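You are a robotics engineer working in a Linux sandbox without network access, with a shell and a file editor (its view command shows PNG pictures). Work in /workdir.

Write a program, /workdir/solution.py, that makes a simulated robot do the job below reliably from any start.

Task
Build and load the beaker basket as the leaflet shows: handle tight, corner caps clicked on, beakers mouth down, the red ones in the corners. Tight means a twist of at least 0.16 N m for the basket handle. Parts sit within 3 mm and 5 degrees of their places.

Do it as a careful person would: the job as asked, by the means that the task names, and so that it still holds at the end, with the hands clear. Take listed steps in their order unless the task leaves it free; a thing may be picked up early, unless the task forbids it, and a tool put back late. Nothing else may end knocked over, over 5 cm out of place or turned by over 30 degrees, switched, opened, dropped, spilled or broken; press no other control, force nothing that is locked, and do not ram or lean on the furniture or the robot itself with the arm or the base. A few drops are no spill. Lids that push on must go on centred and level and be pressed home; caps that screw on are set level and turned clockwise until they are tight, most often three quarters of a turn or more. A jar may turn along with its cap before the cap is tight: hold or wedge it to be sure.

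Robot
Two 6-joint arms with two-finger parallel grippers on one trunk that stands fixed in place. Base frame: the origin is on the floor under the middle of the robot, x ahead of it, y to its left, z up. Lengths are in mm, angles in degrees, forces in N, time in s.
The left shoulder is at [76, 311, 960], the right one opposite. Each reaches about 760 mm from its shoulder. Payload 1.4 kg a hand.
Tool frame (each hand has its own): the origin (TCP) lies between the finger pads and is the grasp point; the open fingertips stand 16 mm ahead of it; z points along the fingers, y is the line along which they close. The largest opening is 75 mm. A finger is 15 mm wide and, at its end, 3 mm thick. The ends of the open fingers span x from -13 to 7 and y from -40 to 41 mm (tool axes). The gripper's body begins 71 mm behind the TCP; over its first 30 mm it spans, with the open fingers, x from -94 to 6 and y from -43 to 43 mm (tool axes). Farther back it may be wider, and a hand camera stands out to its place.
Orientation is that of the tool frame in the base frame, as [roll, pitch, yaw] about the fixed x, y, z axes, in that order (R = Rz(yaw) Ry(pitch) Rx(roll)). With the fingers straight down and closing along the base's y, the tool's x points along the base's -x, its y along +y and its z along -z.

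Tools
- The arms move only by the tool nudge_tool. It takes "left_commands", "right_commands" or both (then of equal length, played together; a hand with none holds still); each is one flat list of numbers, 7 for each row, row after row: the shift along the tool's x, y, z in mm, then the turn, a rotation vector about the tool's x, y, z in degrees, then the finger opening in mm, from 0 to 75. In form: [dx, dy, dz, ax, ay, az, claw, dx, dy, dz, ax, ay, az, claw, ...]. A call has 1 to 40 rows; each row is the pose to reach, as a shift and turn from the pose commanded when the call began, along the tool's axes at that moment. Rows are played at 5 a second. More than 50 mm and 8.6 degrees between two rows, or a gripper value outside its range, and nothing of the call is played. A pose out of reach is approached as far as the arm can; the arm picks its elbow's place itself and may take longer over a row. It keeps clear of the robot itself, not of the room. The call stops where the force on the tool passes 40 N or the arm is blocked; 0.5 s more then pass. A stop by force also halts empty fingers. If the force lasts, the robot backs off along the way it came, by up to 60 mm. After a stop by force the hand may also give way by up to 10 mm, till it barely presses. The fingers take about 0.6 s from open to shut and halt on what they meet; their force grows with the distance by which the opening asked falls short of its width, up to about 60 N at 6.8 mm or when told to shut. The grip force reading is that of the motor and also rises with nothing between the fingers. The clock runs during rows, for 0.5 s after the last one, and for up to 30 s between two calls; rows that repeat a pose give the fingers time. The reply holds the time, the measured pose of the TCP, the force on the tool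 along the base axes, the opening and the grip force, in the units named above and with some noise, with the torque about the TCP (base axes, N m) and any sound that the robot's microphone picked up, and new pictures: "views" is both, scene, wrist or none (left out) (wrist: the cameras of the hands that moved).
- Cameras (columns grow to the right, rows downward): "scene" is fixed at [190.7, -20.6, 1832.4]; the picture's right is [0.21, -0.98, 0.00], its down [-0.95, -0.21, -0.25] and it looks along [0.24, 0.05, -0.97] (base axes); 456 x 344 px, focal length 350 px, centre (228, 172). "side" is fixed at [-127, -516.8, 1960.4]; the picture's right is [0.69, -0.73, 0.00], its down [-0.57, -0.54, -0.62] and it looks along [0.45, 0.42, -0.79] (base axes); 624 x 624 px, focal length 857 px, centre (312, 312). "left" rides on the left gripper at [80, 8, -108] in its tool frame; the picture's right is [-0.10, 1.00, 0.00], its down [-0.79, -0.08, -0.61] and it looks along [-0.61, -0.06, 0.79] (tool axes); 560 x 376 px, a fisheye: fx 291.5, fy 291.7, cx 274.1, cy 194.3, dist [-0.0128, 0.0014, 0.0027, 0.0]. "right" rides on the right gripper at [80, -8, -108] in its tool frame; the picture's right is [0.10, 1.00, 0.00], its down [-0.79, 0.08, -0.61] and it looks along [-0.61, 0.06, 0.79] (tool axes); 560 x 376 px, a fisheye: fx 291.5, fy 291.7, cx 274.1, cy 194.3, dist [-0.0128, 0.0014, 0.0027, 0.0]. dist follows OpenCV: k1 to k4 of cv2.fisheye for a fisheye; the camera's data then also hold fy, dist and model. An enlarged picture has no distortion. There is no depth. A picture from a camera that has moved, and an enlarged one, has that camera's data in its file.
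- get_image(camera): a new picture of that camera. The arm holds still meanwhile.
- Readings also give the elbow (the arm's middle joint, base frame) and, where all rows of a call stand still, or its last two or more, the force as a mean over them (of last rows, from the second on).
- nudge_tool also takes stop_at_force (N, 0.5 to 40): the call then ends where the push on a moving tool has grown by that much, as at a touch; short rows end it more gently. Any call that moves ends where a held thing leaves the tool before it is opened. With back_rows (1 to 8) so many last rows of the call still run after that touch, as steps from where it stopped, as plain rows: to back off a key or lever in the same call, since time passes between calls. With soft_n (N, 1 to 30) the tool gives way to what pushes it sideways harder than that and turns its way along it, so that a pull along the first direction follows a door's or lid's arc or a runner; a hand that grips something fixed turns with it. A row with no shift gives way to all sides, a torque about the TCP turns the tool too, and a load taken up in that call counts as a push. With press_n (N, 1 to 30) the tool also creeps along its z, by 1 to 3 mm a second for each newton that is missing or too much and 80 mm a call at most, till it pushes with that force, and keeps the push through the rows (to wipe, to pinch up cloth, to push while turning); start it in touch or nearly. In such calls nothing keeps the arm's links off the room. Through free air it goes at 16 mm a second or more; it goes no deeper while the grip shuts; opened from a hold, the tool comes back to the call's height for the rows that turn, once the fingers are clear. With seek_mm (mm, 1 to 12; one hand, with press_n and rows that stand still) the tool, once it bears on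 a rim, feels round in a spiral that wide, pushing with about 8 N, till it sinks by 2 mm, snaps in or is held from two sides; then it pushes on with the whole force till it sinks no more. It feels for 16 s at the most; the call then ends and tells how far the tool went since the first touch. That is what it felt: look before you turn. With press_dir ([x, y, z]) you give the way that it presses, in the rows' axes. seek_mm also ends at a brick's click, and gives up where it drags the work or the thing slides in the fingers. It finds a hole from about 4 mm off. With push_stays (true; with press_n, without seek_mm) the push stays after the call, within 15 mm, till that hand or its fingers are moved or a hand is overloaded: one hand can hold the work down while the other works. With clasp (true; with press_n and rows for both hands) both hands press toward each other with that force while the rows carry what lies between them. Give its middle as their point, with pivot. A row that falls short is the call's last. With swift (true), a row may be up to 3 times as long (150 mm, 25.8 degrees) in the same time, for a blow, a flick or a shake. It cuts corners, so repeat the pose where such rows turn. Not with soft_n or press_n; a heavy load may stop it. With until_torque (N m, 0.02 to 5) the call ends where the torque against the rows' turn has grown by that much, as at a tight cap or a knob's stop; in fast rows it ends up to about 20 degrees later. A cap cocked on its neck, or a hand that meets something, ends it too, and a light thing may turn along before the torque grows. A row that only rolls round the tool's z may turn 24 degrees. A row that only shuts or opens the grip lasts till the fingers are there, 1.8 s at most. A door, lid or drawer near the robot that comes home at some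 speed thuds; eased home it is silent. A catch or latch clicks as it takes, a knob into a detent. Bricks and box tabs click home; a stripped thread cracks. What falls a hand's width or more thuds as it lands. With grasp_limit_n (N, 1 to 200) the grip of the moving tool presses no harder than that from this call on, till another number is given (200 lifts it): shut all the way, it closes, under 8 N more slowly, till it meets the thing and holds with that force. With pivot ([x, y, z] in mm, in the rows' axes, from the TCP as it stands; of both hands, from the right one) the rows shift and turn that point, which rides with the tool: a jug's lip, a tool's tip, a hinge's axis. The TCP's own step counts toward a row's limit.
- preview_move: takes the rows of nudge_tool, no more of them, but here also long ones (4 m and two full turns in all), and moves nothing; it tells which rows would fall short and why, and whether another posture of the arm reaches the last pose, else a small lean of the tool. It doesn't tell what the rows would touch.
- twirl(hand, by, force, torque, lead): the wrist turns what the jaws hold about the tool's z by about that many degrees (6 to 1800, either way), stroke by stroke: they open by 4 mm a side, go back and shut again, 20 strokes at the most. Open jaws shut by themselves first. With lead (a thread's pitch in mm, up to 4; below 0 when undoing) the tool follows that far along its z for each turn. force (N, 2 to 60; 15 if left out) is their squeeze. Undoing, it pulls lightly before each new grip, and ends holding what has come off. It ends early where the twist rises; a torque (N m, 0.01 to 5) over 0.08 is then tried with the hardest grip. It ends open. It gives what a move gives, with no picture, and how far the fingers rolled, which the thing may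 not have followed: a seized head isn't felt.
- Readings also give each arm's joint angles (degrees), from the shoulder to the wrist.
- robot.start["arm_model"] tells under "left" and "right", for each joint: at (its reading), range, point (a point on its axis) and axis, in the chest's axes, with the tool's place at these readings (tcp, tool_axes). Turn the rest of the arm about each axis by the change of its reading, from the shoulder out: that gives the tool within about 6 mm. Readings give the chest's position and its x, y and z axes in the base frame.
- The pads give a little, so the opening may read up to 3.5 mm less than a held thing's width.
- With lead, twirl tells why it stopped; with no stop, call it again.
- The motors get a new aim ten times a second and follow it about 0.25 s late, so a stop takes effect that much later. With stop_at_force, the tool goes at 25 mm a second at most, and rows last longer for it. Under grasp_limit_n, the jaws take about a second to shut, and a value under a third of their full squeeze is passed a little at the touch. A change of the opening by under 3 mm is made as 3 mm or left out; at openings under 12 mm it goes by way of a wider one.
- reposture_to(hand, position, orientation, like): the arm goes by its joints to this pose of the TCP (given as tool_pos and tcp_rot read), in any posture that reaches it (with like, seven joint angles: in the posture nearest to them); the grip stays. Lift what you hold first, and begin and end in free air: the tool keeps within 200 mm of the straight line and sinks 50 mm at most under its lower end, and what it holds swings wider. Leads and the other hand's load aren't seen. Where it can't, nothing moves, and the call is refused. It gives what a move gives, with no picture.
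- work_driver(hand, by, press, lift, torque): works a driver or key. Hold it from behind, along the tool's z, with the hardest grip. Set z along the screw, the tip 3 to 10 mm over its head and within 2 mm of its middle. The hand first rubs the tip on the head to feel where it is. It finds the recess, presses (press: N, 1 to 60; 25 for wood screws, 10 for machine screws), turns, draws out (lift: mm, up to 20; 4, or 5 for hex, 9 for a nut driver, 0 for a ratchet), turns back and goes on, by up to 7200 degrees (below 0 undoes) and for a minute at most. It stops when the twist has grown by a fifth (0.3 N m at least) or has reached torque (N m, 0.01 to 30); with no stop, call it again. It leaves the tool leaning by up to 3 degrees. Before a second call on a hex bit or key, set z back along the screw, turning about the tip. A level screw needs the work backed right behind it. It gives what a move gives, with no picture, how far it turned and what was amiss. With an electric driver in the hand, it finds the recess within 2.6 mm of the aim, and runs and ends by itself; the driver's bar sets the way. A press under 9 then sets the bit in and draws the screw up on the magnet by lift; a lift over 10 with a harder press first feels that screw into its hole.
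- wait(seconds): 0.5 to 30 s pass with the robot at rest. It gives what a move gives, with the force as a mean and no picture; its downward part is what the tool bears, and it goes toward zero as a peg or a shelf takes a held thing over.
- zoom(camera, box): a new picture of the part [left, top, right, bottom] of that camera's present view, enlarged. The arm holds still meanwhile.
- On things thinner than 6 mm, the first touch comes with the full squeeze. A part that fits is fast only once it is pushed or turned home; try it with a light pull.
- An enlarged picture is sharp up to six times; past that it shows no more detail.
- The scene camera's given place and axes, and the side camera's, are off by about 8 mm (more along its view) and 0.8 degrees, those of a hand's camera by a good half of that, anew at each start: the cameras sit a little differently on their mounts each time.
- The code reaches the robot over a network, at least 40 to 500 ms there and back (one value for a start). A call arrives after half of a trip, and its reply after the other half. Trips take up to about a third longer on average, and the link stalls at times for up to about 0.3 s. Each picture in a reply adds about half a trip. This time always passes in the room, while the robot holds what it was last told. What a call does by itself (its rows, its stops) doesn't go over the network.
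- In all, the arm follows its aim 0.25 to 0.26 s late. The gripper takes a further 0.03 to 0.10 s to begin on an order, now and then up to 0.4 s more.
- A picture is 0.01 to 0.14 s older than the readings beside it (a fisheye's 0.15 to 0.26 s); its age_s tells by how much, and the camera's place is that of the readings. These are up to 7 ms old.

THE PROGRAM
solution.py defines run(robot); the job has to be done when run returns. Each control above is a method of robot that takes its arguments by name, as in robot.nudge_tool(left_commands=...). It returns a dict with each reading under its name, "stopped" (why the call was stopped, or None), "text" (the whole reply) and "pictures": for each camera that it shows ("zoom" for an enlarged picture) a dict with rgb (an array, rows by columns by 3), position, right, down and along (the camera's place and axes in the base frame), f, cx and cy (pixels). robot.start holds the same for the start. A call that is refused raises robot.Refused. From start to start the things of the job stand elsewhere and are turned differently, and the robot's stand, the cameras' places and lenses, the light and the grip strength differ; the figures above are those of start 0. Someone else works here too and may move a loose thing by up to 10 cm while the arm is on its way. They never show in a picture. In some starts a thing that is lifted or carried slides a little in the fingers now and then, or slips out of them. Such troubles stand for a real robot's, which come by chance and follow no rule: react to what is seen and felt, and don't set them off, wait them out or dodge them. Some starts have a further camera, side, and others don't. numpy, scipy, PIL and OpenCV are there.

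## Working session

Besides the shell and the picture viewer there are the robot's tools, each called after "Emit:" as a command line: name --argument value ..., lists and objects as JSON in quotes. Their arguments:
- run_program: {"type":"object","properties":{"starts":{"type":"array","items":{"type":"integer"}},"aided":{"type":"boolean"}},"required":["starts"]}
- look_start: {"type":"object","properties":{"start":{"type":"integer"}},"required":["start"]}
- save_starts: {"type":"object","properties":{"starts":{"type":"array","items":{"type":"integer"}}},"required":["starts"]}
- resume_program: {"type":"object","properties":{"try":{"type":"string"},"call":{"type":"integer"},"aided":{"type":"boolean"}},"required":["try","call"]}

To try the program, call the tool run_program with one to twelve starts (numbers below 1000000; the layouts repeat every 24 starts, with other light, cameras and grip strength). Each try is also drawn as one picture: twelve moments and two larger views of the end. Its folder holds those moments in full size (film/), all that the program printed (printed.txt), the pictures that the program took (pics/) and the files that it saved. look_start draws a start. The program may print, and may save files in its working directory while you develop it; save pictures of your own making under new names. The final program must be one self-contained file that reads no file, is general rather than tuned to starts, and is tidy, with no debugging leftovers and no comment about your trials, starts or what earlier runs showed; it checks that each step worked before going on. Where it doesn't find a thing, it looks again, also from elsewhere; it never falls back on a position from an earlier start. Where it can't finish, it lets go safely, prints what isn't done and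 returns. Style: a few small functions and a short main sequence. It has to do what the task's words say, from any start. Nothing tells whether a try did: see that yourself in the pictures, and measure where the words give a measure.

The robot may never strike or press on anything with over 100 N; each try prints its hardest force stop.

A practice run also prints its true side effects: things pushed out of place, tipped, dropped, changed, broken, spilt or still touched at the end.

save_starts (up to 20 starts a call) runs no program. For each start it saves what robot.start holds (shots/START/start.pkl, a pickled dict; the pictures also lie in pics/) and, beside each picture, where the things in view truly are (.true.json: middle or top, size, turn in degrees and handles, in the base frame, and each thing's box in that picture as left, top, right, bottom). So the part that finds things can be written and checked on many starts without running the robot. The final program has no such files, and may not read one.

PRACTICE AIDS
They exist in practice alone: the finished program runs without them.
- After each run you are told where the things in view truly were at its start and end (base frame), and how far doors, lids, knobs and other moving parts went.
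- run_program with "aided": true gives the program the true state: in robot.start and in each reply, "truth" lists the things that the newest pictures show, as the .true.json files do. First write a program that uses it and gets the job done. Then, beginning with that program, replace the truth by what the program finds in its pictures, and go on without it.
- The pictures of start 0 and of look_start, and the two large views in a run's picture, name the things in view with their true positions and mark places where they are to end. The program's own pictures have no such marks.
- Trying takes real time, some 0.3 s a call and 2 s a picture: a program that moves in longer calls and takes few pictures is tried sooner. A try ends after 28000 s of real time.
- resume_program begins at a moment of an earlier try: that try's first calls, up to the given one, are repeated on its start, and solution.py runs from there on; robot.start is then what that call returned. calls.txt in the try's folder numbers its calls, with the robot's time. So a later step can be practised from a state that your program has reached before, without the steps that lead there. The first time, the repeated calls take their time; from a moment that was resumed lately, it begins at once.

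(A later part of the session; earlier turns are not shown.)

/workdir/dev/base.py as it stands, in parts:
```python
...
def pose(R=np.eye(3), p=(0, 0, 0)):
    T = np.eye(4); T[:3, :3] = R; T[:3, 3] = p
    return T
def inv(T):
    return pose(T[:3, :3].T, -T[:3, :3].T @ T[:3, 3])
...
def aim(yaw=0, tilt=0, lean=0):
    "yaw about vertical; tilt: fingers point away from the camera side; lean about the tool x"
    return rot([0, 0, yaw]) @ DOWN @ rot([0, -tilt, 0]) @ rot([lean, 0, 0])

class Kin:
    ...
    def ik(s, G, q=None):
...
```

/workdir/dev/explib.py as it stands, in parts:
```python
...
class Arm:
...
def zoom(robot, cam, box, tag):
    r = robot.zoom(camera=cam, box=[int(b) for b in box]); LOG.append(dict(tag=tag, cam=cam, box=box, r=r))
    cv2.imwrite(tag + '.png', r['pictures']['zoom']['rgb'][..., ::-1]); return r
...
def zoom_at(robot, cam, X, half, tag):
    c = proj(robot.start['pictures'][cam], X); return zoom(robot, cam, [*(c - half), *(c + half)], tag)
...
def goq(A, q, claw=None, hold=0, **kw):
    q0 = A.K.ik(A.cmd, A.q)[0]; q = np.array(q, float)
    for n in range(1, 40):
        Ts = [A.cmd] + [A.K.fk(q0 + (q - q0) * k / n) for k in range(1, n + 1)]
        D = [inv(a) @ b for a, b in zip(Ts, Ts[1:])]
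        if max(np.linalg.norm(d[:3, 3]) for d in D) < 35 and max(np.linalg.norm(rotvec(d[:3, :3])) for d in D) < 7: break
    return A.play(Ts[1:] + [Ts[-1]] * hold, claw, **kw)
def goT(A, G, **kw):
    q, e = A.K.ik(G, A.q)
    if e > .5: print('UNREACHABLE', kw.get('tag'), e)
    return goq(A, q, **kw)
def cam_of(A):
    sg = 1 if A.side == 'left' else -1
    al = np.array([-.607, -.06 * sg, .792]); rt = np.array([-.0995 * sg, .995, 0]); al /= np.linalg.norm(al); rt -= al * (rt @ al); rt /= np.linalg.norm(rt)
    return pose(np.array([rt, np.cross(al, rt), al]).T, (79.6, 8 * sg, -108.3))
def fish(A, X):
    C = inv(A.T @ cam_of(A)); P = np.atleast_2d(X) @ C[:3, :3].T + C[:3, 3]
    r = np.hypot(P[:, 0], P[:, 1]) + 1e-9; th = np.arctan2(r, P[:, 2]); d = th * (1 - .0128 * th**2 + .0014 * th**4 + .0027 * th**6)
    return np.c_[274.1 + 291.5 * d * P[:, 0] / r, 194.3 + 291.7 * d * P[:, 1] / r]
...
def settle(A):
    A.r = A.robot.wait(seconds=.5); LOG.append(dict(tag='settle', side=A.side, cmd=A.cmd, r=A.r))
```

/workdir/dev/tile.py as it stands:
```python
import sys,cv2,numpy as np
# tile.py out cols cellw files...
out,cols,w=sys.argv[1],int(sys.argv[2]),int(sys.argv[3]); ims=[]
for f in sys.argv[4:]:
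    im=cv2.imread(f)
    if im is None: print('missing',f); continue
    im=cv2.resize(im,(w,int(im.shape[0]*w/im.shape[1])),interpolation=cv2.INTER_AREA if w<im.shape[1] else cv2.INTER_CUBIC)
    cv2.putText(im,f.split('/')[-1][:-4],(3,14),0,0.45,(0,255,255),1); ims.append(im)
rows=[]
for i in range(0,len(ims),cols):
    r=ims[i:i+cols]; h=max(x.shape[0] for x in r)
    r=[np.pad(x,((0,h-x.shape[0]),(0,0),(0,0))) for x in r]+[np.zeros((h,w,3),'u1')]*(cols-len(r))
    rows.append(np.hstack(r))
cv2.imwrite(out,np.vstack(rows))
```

View /workdir/tmp/a.png

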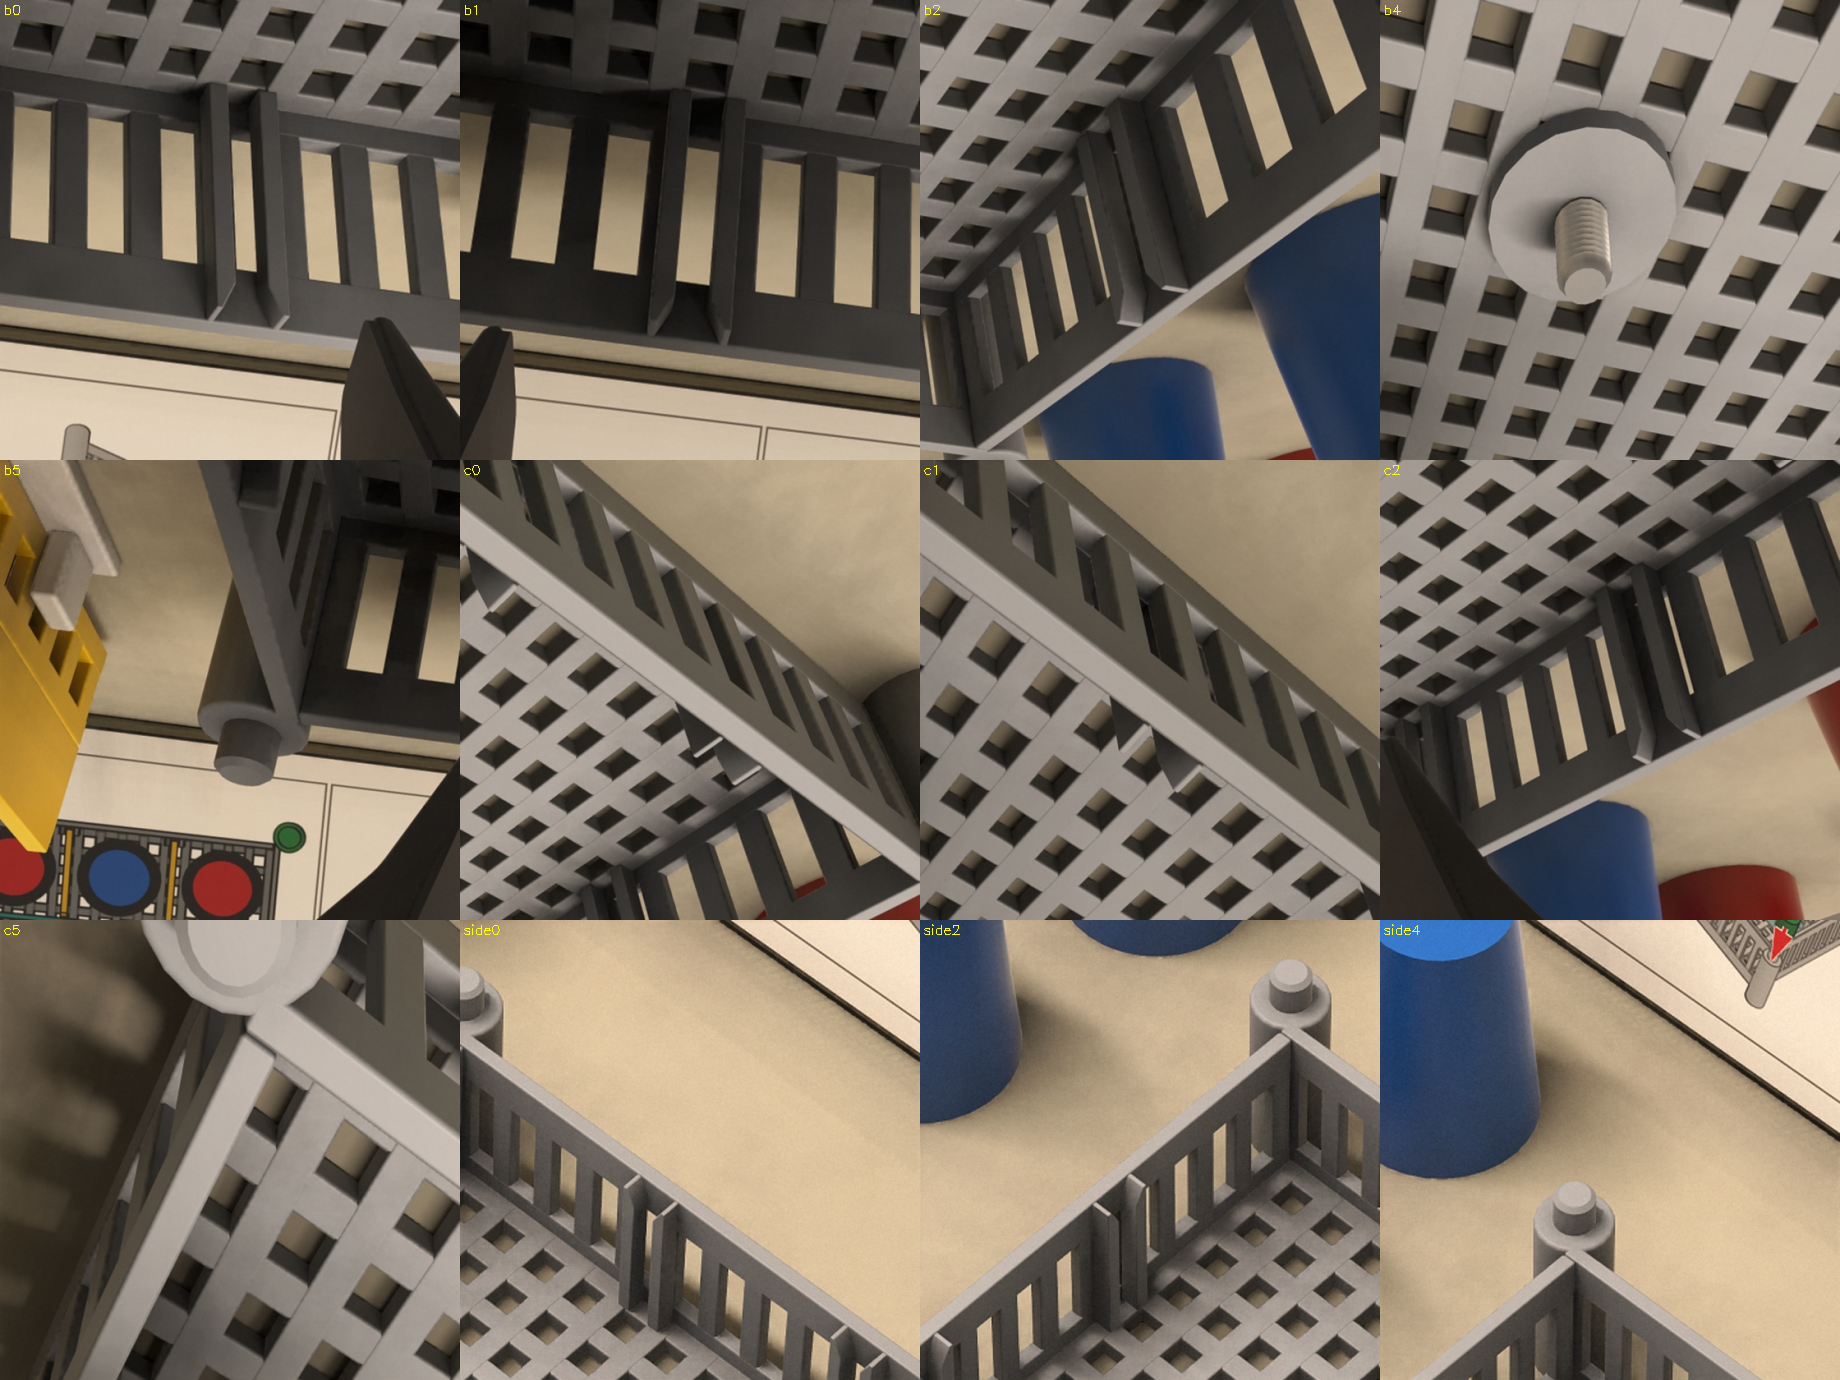

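View /workdir/tmp/b.png

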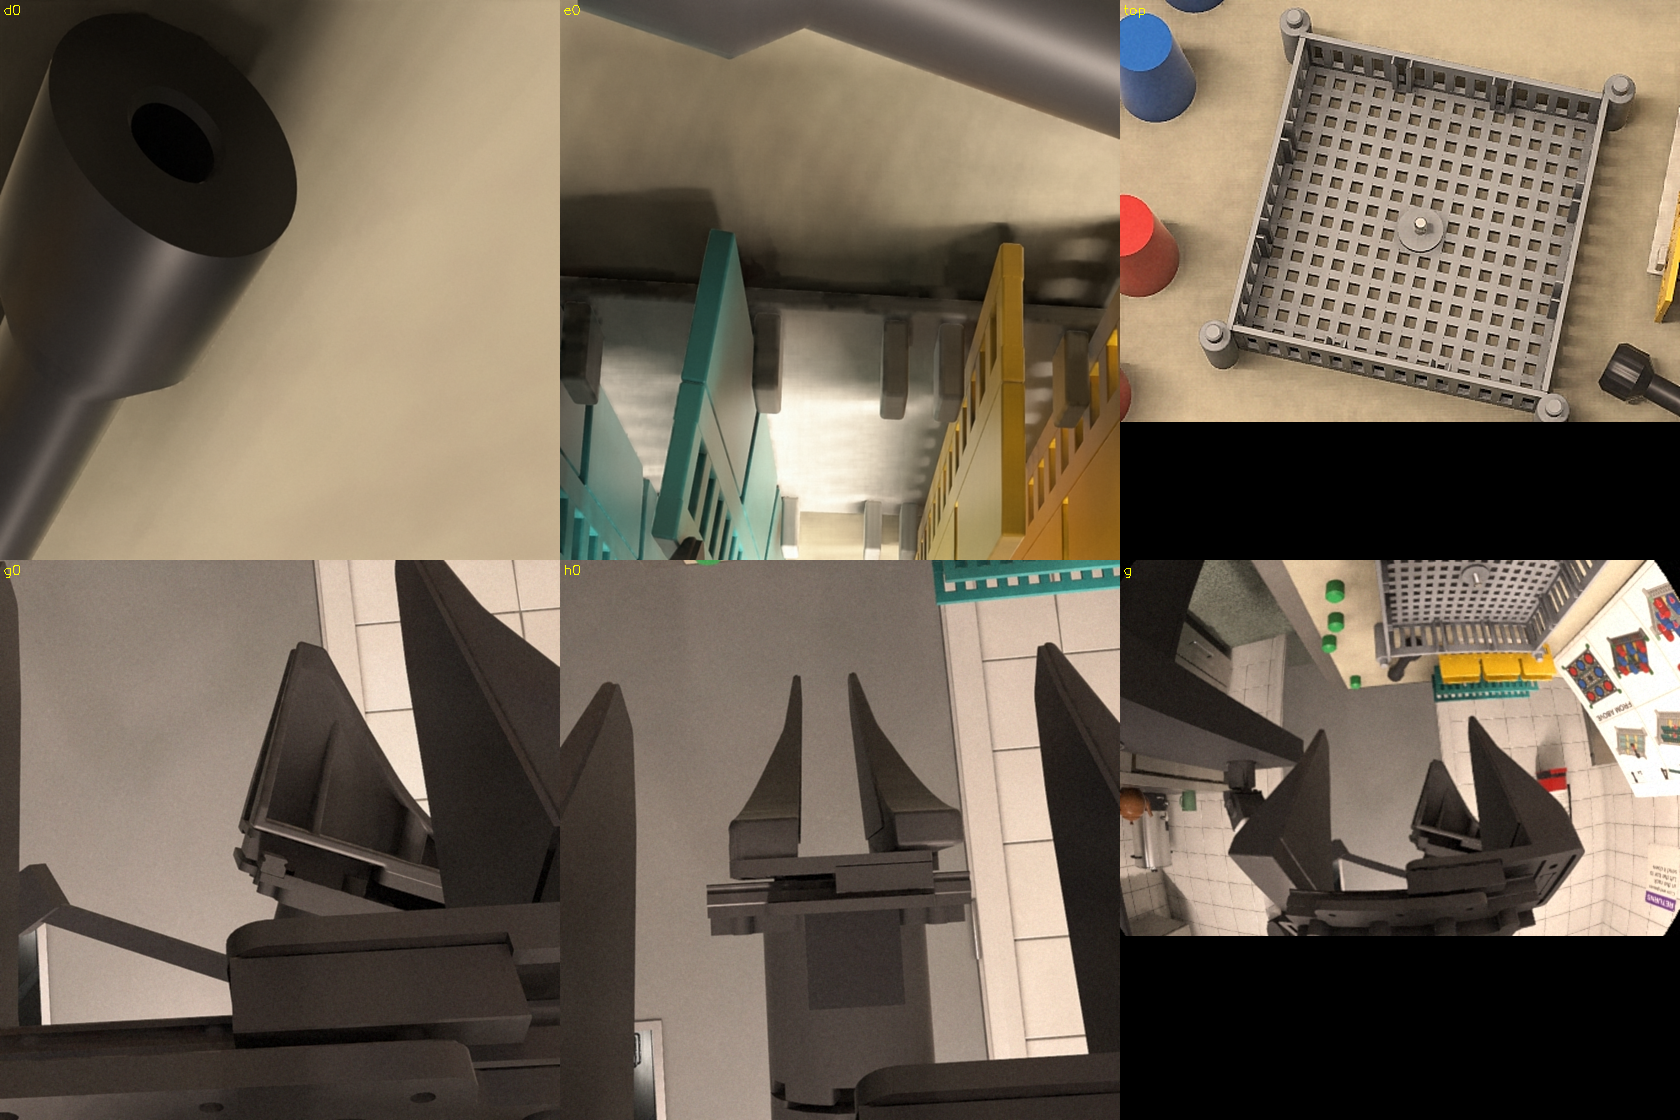

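```bash
cd /workdir
cat > dev/e4.py <<'E'
def main(robot):
    R = Arm(robot, 'right'); L = Arm(robot, 'left')
    th = [t for t in robot.start['truth']['things'] if t['name'] == 'divider'] if isinstance(robot.start['truth'], dict) else [t for t in robot.start['truth'] if t['name'] == 'divider']
    c = np.array(min(th, key=lambda t: t['centre'][1])['centre'])
    B = np.array([round(c[0] / 50 - .2) * 50 - 40., round((c[1] + 220) / 50) * 50 + 50, 742.])
    print(B)
    rng = np.random.default_rng(1)
    park = {'right': [-20, 10, 100, 70, 90, -20], 'left': [-20, 10, 100, 70, 90, -20]}
    for A in (R, L): goq(A, park[A.side], tag='park')
    f = robot.start['pictures']['scene']
    for cam in ('scene', 'side'):
        p = robot.start['pictures'][cam]; d = np.linalg.norm(B - p['position'])
        zoom_at(robot, cam, B + (0, 0, 20), p['f'] * 140 / d, cam + '0')
        zoom_at(robot, cam, B + (0, 0, 20), p['f'] * 350 / d, cam + '1')
    for A, sg in ((R, 1), (L, -1)):
        goT(A, pose(aim(30 * sg, 20), (B[0] - 70, B[1] - 60 * sg, 950)), tag='in')
        n = 0
        while n < 22:
            G = pose(aim(sg * rng.uniform(-30, 100), rng.uniform(0, 45), rng.uniform(-15, 15)), B + (rng.uniform(-130, 70), rng.uniform(-130, 130), rng.uniform(135, 220)))
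            q, e = A.K.ik(G, A.q)
            if e > .2 or (q - A.K.range[:, 0]).min() < 5 or (A.K.range[:, 1] - q).min() < 5 or q[2] < 30: continue
            C = inv(G @ cam_of(A)) @ np.r_[B, 1]
            if np.degrees(np.arctan2(np.hypot(C[0], C[1]), C[2])) > 40 or C[1] / C[2] > .05 or C[1] / C[2] < -.6: continue
            goq(A, q, tag='cal', hold=3, claw=[75, 40, 0, 20][n % 4]); settle(A)
            px = fish(A, B + np.array([(a * 110, b * 110, z) for a in (-1, 1) for b in (-1, 1) for z in (0, 45)]))
            zoom(robot, A.side, np.clip([*px.min(0), *px.max(0)], [70, 5, 70, 5], [480, 300, 480, 300]), f'{A.side}{n}')
            if n < 4: zoom(robot, A.side, [170, 130, 380, 300], f'{A.side}f{n}')
            n += 1
        goT(A, pose(aim(30 * sg, 20), (B[0] - 70, B[1] - 60 * sg, 950)), tag='out')
        goq(A, park[A.side], tag='park')
E
cat dev/base.py dev/explib.py dev/e4.py > solution.py
```

```text
(no output)
```

Emit:
run_program --starts '[0,3,8,13]' --aided true

```text
start 0: the program ran to its end; ended at 190 s after 152 calls; force stops 0; side effects: none; picture: runs/008_start0/film.png
truly, at the start (base frame, mm): divider middle [560.0, -112.0, 772.0], turned 0.0 degrees; divider middle [565.0, -136.0, 772.0], turned 0.0 degrees; divider middle [560.0, -184.0, 772.0], turned 0.0 degrees; divider middle [560.0, -220.0, 772.0], turned 0.0 degrees; juice beaker middle [352.0, 212.0, 778.0], turned 92.0 degrees; juice beaker middle [381.0, 286.0, 778.0], turned 64.0 degrees; juice beaker middle [442.0, 205.0, 778.0], turned 89.0 degrees; juice beaker middle [475.0, 317.0, 778.0], turned 94.0 degrees; juice beaker middle [554.0, 222.0, 778.0], turned 85.0 degrees; juice beaker middle [551.0, 296.0, 778.0], turned 74.0 degrees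; juice beaker middle [630.0, 217.0, 778.0], turned 91.0 degrees; juice beaker middle [660.0, 318.0, 778.0], turned 67.0 degrees; basket handle middle [421.0, -138.0, 757.0], turned -106.0 degrees; corner cap middle [344.0, -27.0, 751.0], turned -106.0 degrees; corner cap middle [325.0, -73.0, 751.0], turned 58.0 degrees; corner cap middle [355.0, 28.0, 751.0], turned 86.0 degrees
truly, at the end (base frame, mm): divider middle [560.0, -112.0, 772.0], turned 0.0 degrees; divider middle [565.0, -136.0, 772.0], turned 0.0 degrees; divider middle [560.0, -184.0, 772.0], turned 0.0 degrees; divider middle [560.0, -220.0, 772.0], turned 0.0 degrees; juice beaker middle [352.0, 212.0, 778.0], turned 92.0 degrees; juice beaker middle [381.0, 286.0, 778.0], turned 64.0 degrees; juice beaker middle [442.0, 205.0, 778.0], turned 89.0 degrees; juice beaker middle [475.0, 317.0, 778.0], turned 94.0 degrees; juice beaker middle [554.0, 222.0, 778.0], turned 85.0 degrees; juice beaker middle [551.0, 296.0, 778.0], turned 74.0 degrees; juice beaker middle [630.0, 217.0, 778.0], turned 91.0 degrees; juice beaker middle [660.0, 318.0, 778.0], turned 67.0 degrees; basket handle middle [421.0, -138.0, 757.0], turned -106.0 degrees; corner cap middle [344.0, -27.0, 751.0], turned -106.0 degrees; corner cap middle [325.0, -73.0, 751.0], turned 58.0 degrees; corner cap middle [355.0, 28.0, 751.0], turned 86.0 degrees
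[510.  50. 742.]

start 3: the program crashed; ended at 5 s after 6 calls; force stops 0; side effects: none; picture: runs/008_start3/film.png
truly, at the start (base frame, mm): divider middle [509.0, -183.0, 765.0], turned -2.0 degrees; divider middle [510.0, -248.0, 772.0], turned 0.0 degrees; divider middle [510.0, -284.0, 772.0], turned 0.0 degrees; divider middle [509.0, -330.0, 772.0], turned 0.0 degrees; juice beaker middle [334.0, 120.0, 778.0], turned 81.0 degrees; juice beaker middle [321.0, 227.0, 778.0], turned 70.0 degrees; juice beaker middle [422.0, 102.0, 778.0], turned 92.0 degrees; juice beaker middle [426.0, 214.0, 778.0], turned 96.0 degrees; juice beaker middle [498.0, 113.0, 778.0], turned 90.0 degrees; juice beaker middle [504.0, 184.0, 778.0], turned 98.0 degrees; juice beaker middle [570.0, 91.0, 778.0], turned 90.0 degrees; juice beaker middle [578.0, 200.0, 778.0], turned 93.0 degrees; basket handle middle [272.0, -164.0, 756.0], turned 171.0 degrees; corner cap middle [289.0, -71.0, 751.0], turned -40.0 degrees; corner cap middle [357.0, -325.0, 751.0], turned -26.0 degrees; corner cap middle [298.0, 29.0, 751.0], turned 8.0 degrees
truly, at the end (base frame, mm): divider middle [509.0, -183.0, 765.0], turned -2.0 degrees; divider middle [510.0, -248.0, 772.0], turned 0.0 degrees; divider middle [510.0, -284.0, 772.0], turned 0.0 degrees; divider middle [509.0, -330.0, 772.0], turned 0.0 degrees; juice beaker middle [334.0, 120.0, 778.0], turned 81.0 degrees; juice beaker middle [321.0, 227.0, 778.0], turned 70.0 degrees; juice beaker middle [422.0, 102.0, 778.0], turned 92.0 degrees; juice beaker middle [426.0, 214.0, 778.0], turned 96.0 degrees; juice beaker middle [498.0, 113.0, 778.0], turned 90.0 degrees; juice beaker middle [504.0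, 184.0, 778.0], turned 98.0 degrees; juice beaker middle [570.0, 91.0, 778.0], turned 90.0 degrees; juice beaker middle [578.0, 200.0, 778.0], turned 93.0 degrees; basket handle middle [272.0, -164.0, 756.0], turned 171.0 degrees; corner cap middle [289.0, -71.0, 751.0], turned -40.0 degrees; corner cap middle [357.0, -325.0, 751.0], turned -26.0 degrees; corner cap middle [298.0, 29.0, 751.0], turned 8.0 degrees
[460. -50. 742.]
Traceback (most recent call last):
  File "solution.py", line 92, in run
    try: main(robot)
         ~~~~^^^^^^^
  File "solution.py", line 133, in main
    zoom_at(robot, cam, B + (0, 0, 20), p['f'] * 350 / d, cam + '1')
    ~~~~~~~^^^^^^^^^^^^^^^^^^^^^^^^^^^^^^^^^^^^^^^^^^^^^^^^^^^^^^^^^
  File "solution.py", line 90, in zoom_at
    c = proj(robot.start['pictures'][cam], X); return zoom(robot, cam, [*(c - half), *(c + half)], tag)
                                                      ~~~~^^^^^^^^^^^^^^^^^^^^^^^^^^^^^^^^^^^^^^^^^^^^^
  File "solution.py", line 81, in zoom
    r = robot.zoom(camera=cam, box=[int(b) for b in box]); LOG.append(dict(tag=tag, cam=cam, box=box, r=r))
Refused: 647 is not a number from 0 to 624

start 8: the program ran to its end; ended at 214 s after 152 calls; force stops 0; side effects: none; picture: runs/008_start8/film.png
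truly, at the start (base frame, mm): divider middle [505.0, -90.0, 768.0], turned 2.0 degrees; divider middle [510.0, -148.0, 772.0], turned 0.0 degrees; divider middle [510.0, -184.0, 772.0], turned 0.0 degrees; divider middle [510.0, -220.0, 772.0], turned 0.0 degrees; juice beaker middle [325.0, 214.0, 778.0], turned 93.0 degrees; juice beaker middle [315.0, 318.0, 778.0], turned 104.0 degrees; juice beaker middle [395.0, 221.0, 778.0], turned 101.0 degrees; juice beaker middle [397.0, 337.0, 778.0], turned 93.0 degrees; juice beaker middle [506.0, 204.0, 778.0], turned 93.0 degrees; juice beaker middle [473.0, 317.0, 778.0], turned 93.0 degrees; juice beaker middle [576.0, 221.0, 778.0], turned 88.0 degrees; juice beaker middle [596.0, 326.0, 778.0], turned 91.0 degrees; basket handle middle [299.0, -202.0, 757.0], turned 50.0 degrees; corner cap middle [285.0, 4.0, 751.0], turned -88.0 degrees; corner cap middle [379.0, -110.0, 751.0], turned -102.0 degrees; corner cap middle [527.0, -262.0, 751.0], turned 59.0 degrees
truly, at the end (base frame, mm): divider middle [505.0, -90.0, 768.0], turned 2.0 degrees; divider middle [510.0, -148.0, 772.0], turned 0.0 degrees; divider middle [510.0, -184.0, 772.0], turned 0.0 degrees; divider middle [510.0, -220.0, 772.0], turned 0.0 degrees; juice beaker middle [325.0, 214.0, 778.0], turned 93.0 degrees; juice beaker middle [315.0, 318.0, 778.0], turned 104.0 degrees; juice beaker middle [395.0, 221.0, 778.0], turned 101.0 degrees; juice beaker middle [397.0, 337.0, 778.0], turned 93.0 degrees; juice beaker middle [506.0, 204.0, 778.0], turned 93.0 degrees; juice beaker middle [473.0, 317.0, 778.0], turned 93.0 degrees; juice beaker middle [576.0, 221.0, 778.0], turned 88.0 degrees; juice beaker middle [596.0, 326.0, 778.0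], turned 91.0 degrees; basket handle middle [299.0, -202.0, 757.0], turned 50.0 degrees; corner cap middle [285.0, 4.0, 751.0], turned -88.0 degrees; corner cap middle [379.0, -110.0, 751.0], turned -102.0 degrees; corner cap middle [527.0, -262.0, 751.0], turned 59.0 degrees
[460.  50. 742.]

start 13: the program ran to its end; ended at 189 s after 152 calls; force stops 0; side effects: none; picture: runs/008_start13/film.png
truly, at the start (base frame, mm): divider middle [569.0, -184.0, 765.0], turned -1.0 degrees; divider middle [560.0, -248.0, 772.0], turned 0.0 degrees; divider middle [558.0, -271.0, 772.0], turned -2.0 degrees; divider middle [560.0, -320.0, 772.0], turned 0.0 degrees; juice beaker middle [339.0, 80.0, 778.0], turned 103.0 degrees; juice beaker middle [396.0, 212.0, 778.0], turned 85.0 degrees; juice beaker middle [462.0, 113.0, 778.0], turned 102.0 degrees; juice beaker middle [473.0, 194.0, 778.0], turned 88.0 degrees; juice beaker middle [552.0, 96.0, 778.0], turned 93.0 degrees; juice beaker middle [547.0, 224.0, 778.0], turned 91.0 degrees; juice beaker middle [648.0, 94.0, 778.0], turned 89.0 degrees; juice beaker middle [631.0, 235.0, 778.0], turned 111.0 degrees; basket handle middle [338.0, -102.0, 756.0], turned -162.0 degrees; corner cap middle [662.0, -151.0, 751.0], turned -2.0 degrees; corner cap middle [439.0, -210.0, 751.0], turned 169.0 degrees; corner cap middle [659.0, -64.0, 751.0], turned -113.0 degrees
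truly, at the end (base frame, mm): divider middle [569.0, -184.0, 765.0], turned -1.0 degrees; divider middle [560.0, -248.0, 772.0], turned 0.0 degrees; divider middle [558.0, -271.0, 772.0], turned -2.0 degrees; divider middle [560.0, -320.0, 772.0], turned 0.0 degrees; juice beaker middle [339.0, 80.0, 778.0], turned 103.0 degrees; juice beaker middle [396.0, 212.0, 778.0], turned 85.0 degrees; juice beaker middle [462.0, 113.0, 778.0], turned 102.0 degrees; juice beaker middle [473.0, 194.0, 778.0], turned 88.0 degrees; juice beaker middle [552.0, 96.0, 778.0], turned 93.0 degrees; juice beaker middle [547.0, 224.0, 778.0], turned 91.0 degrees; juice beaker middle [648.0, 94.0, 778.0], turned 89.0 degrees; juice beaker middle [631.0, 235.0, 778.0], turned 111.0 degrees; basket handle middle [338.0, -102.0, 756.0], turned -162.0 degrees; corner cap middle [662.0, -151.0, 751.0], turned -2.0 degrees; corner cap middle [439.0, -210.0, 751.0], turned 169.0 degrees; corner cap middle [659.0, -64.0, 751.0], turned -113.0 degrees
[510. -50. 742.]
```

```bash
cd /workdir; cat > tmp/o.py <<'E'
import sys; sys.path.insert(0,'/workdir/dev')
from base import *
L=pickle.load(open('runs/007_start0/log.pkl','rb'))
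P={e['tag']:list(e['r']['pictures'].values())[0] for e in L['log'] if e['r']['pictures']}
def ortho(p,c,z,h=120,s=.3):
    X,Y=np.meshgrid(np.arange(h,-h,-s)+c[0],np.arange(h,-h,-s)+c[1],indexing='ij')
    Q=np.stack([X,Y,0*X+z],-1)-p['position']
    d=Q@p['along']; u=p['cx']+p['f']*(Q@p['right'])/d; v=p['cy']+p['f']*(Q@p['down'])/d
    im=cv2.remap(p['rgb'][...,::-1],(u-.5).astype('f4'),(v-.5).astype('f4'),cv2.INTER_CUBIC)
    for k in range(-120,121,10):
        a=int((h-k)/s); cv2.line(im,(a,0),(a,8 if k%50 else 20),(0,255,255)); cv2.line(im,(0,a),(8 if k%50 else 20,a),(0,255,255))
    return im
cv2.imwrite('tmp/a.png',np.hstack([ortho(P['top'],(510,50),746),ortho(P['side'],(510,50),786)]))
E
python3 tmp/o.py
```

```text
(no output)
```

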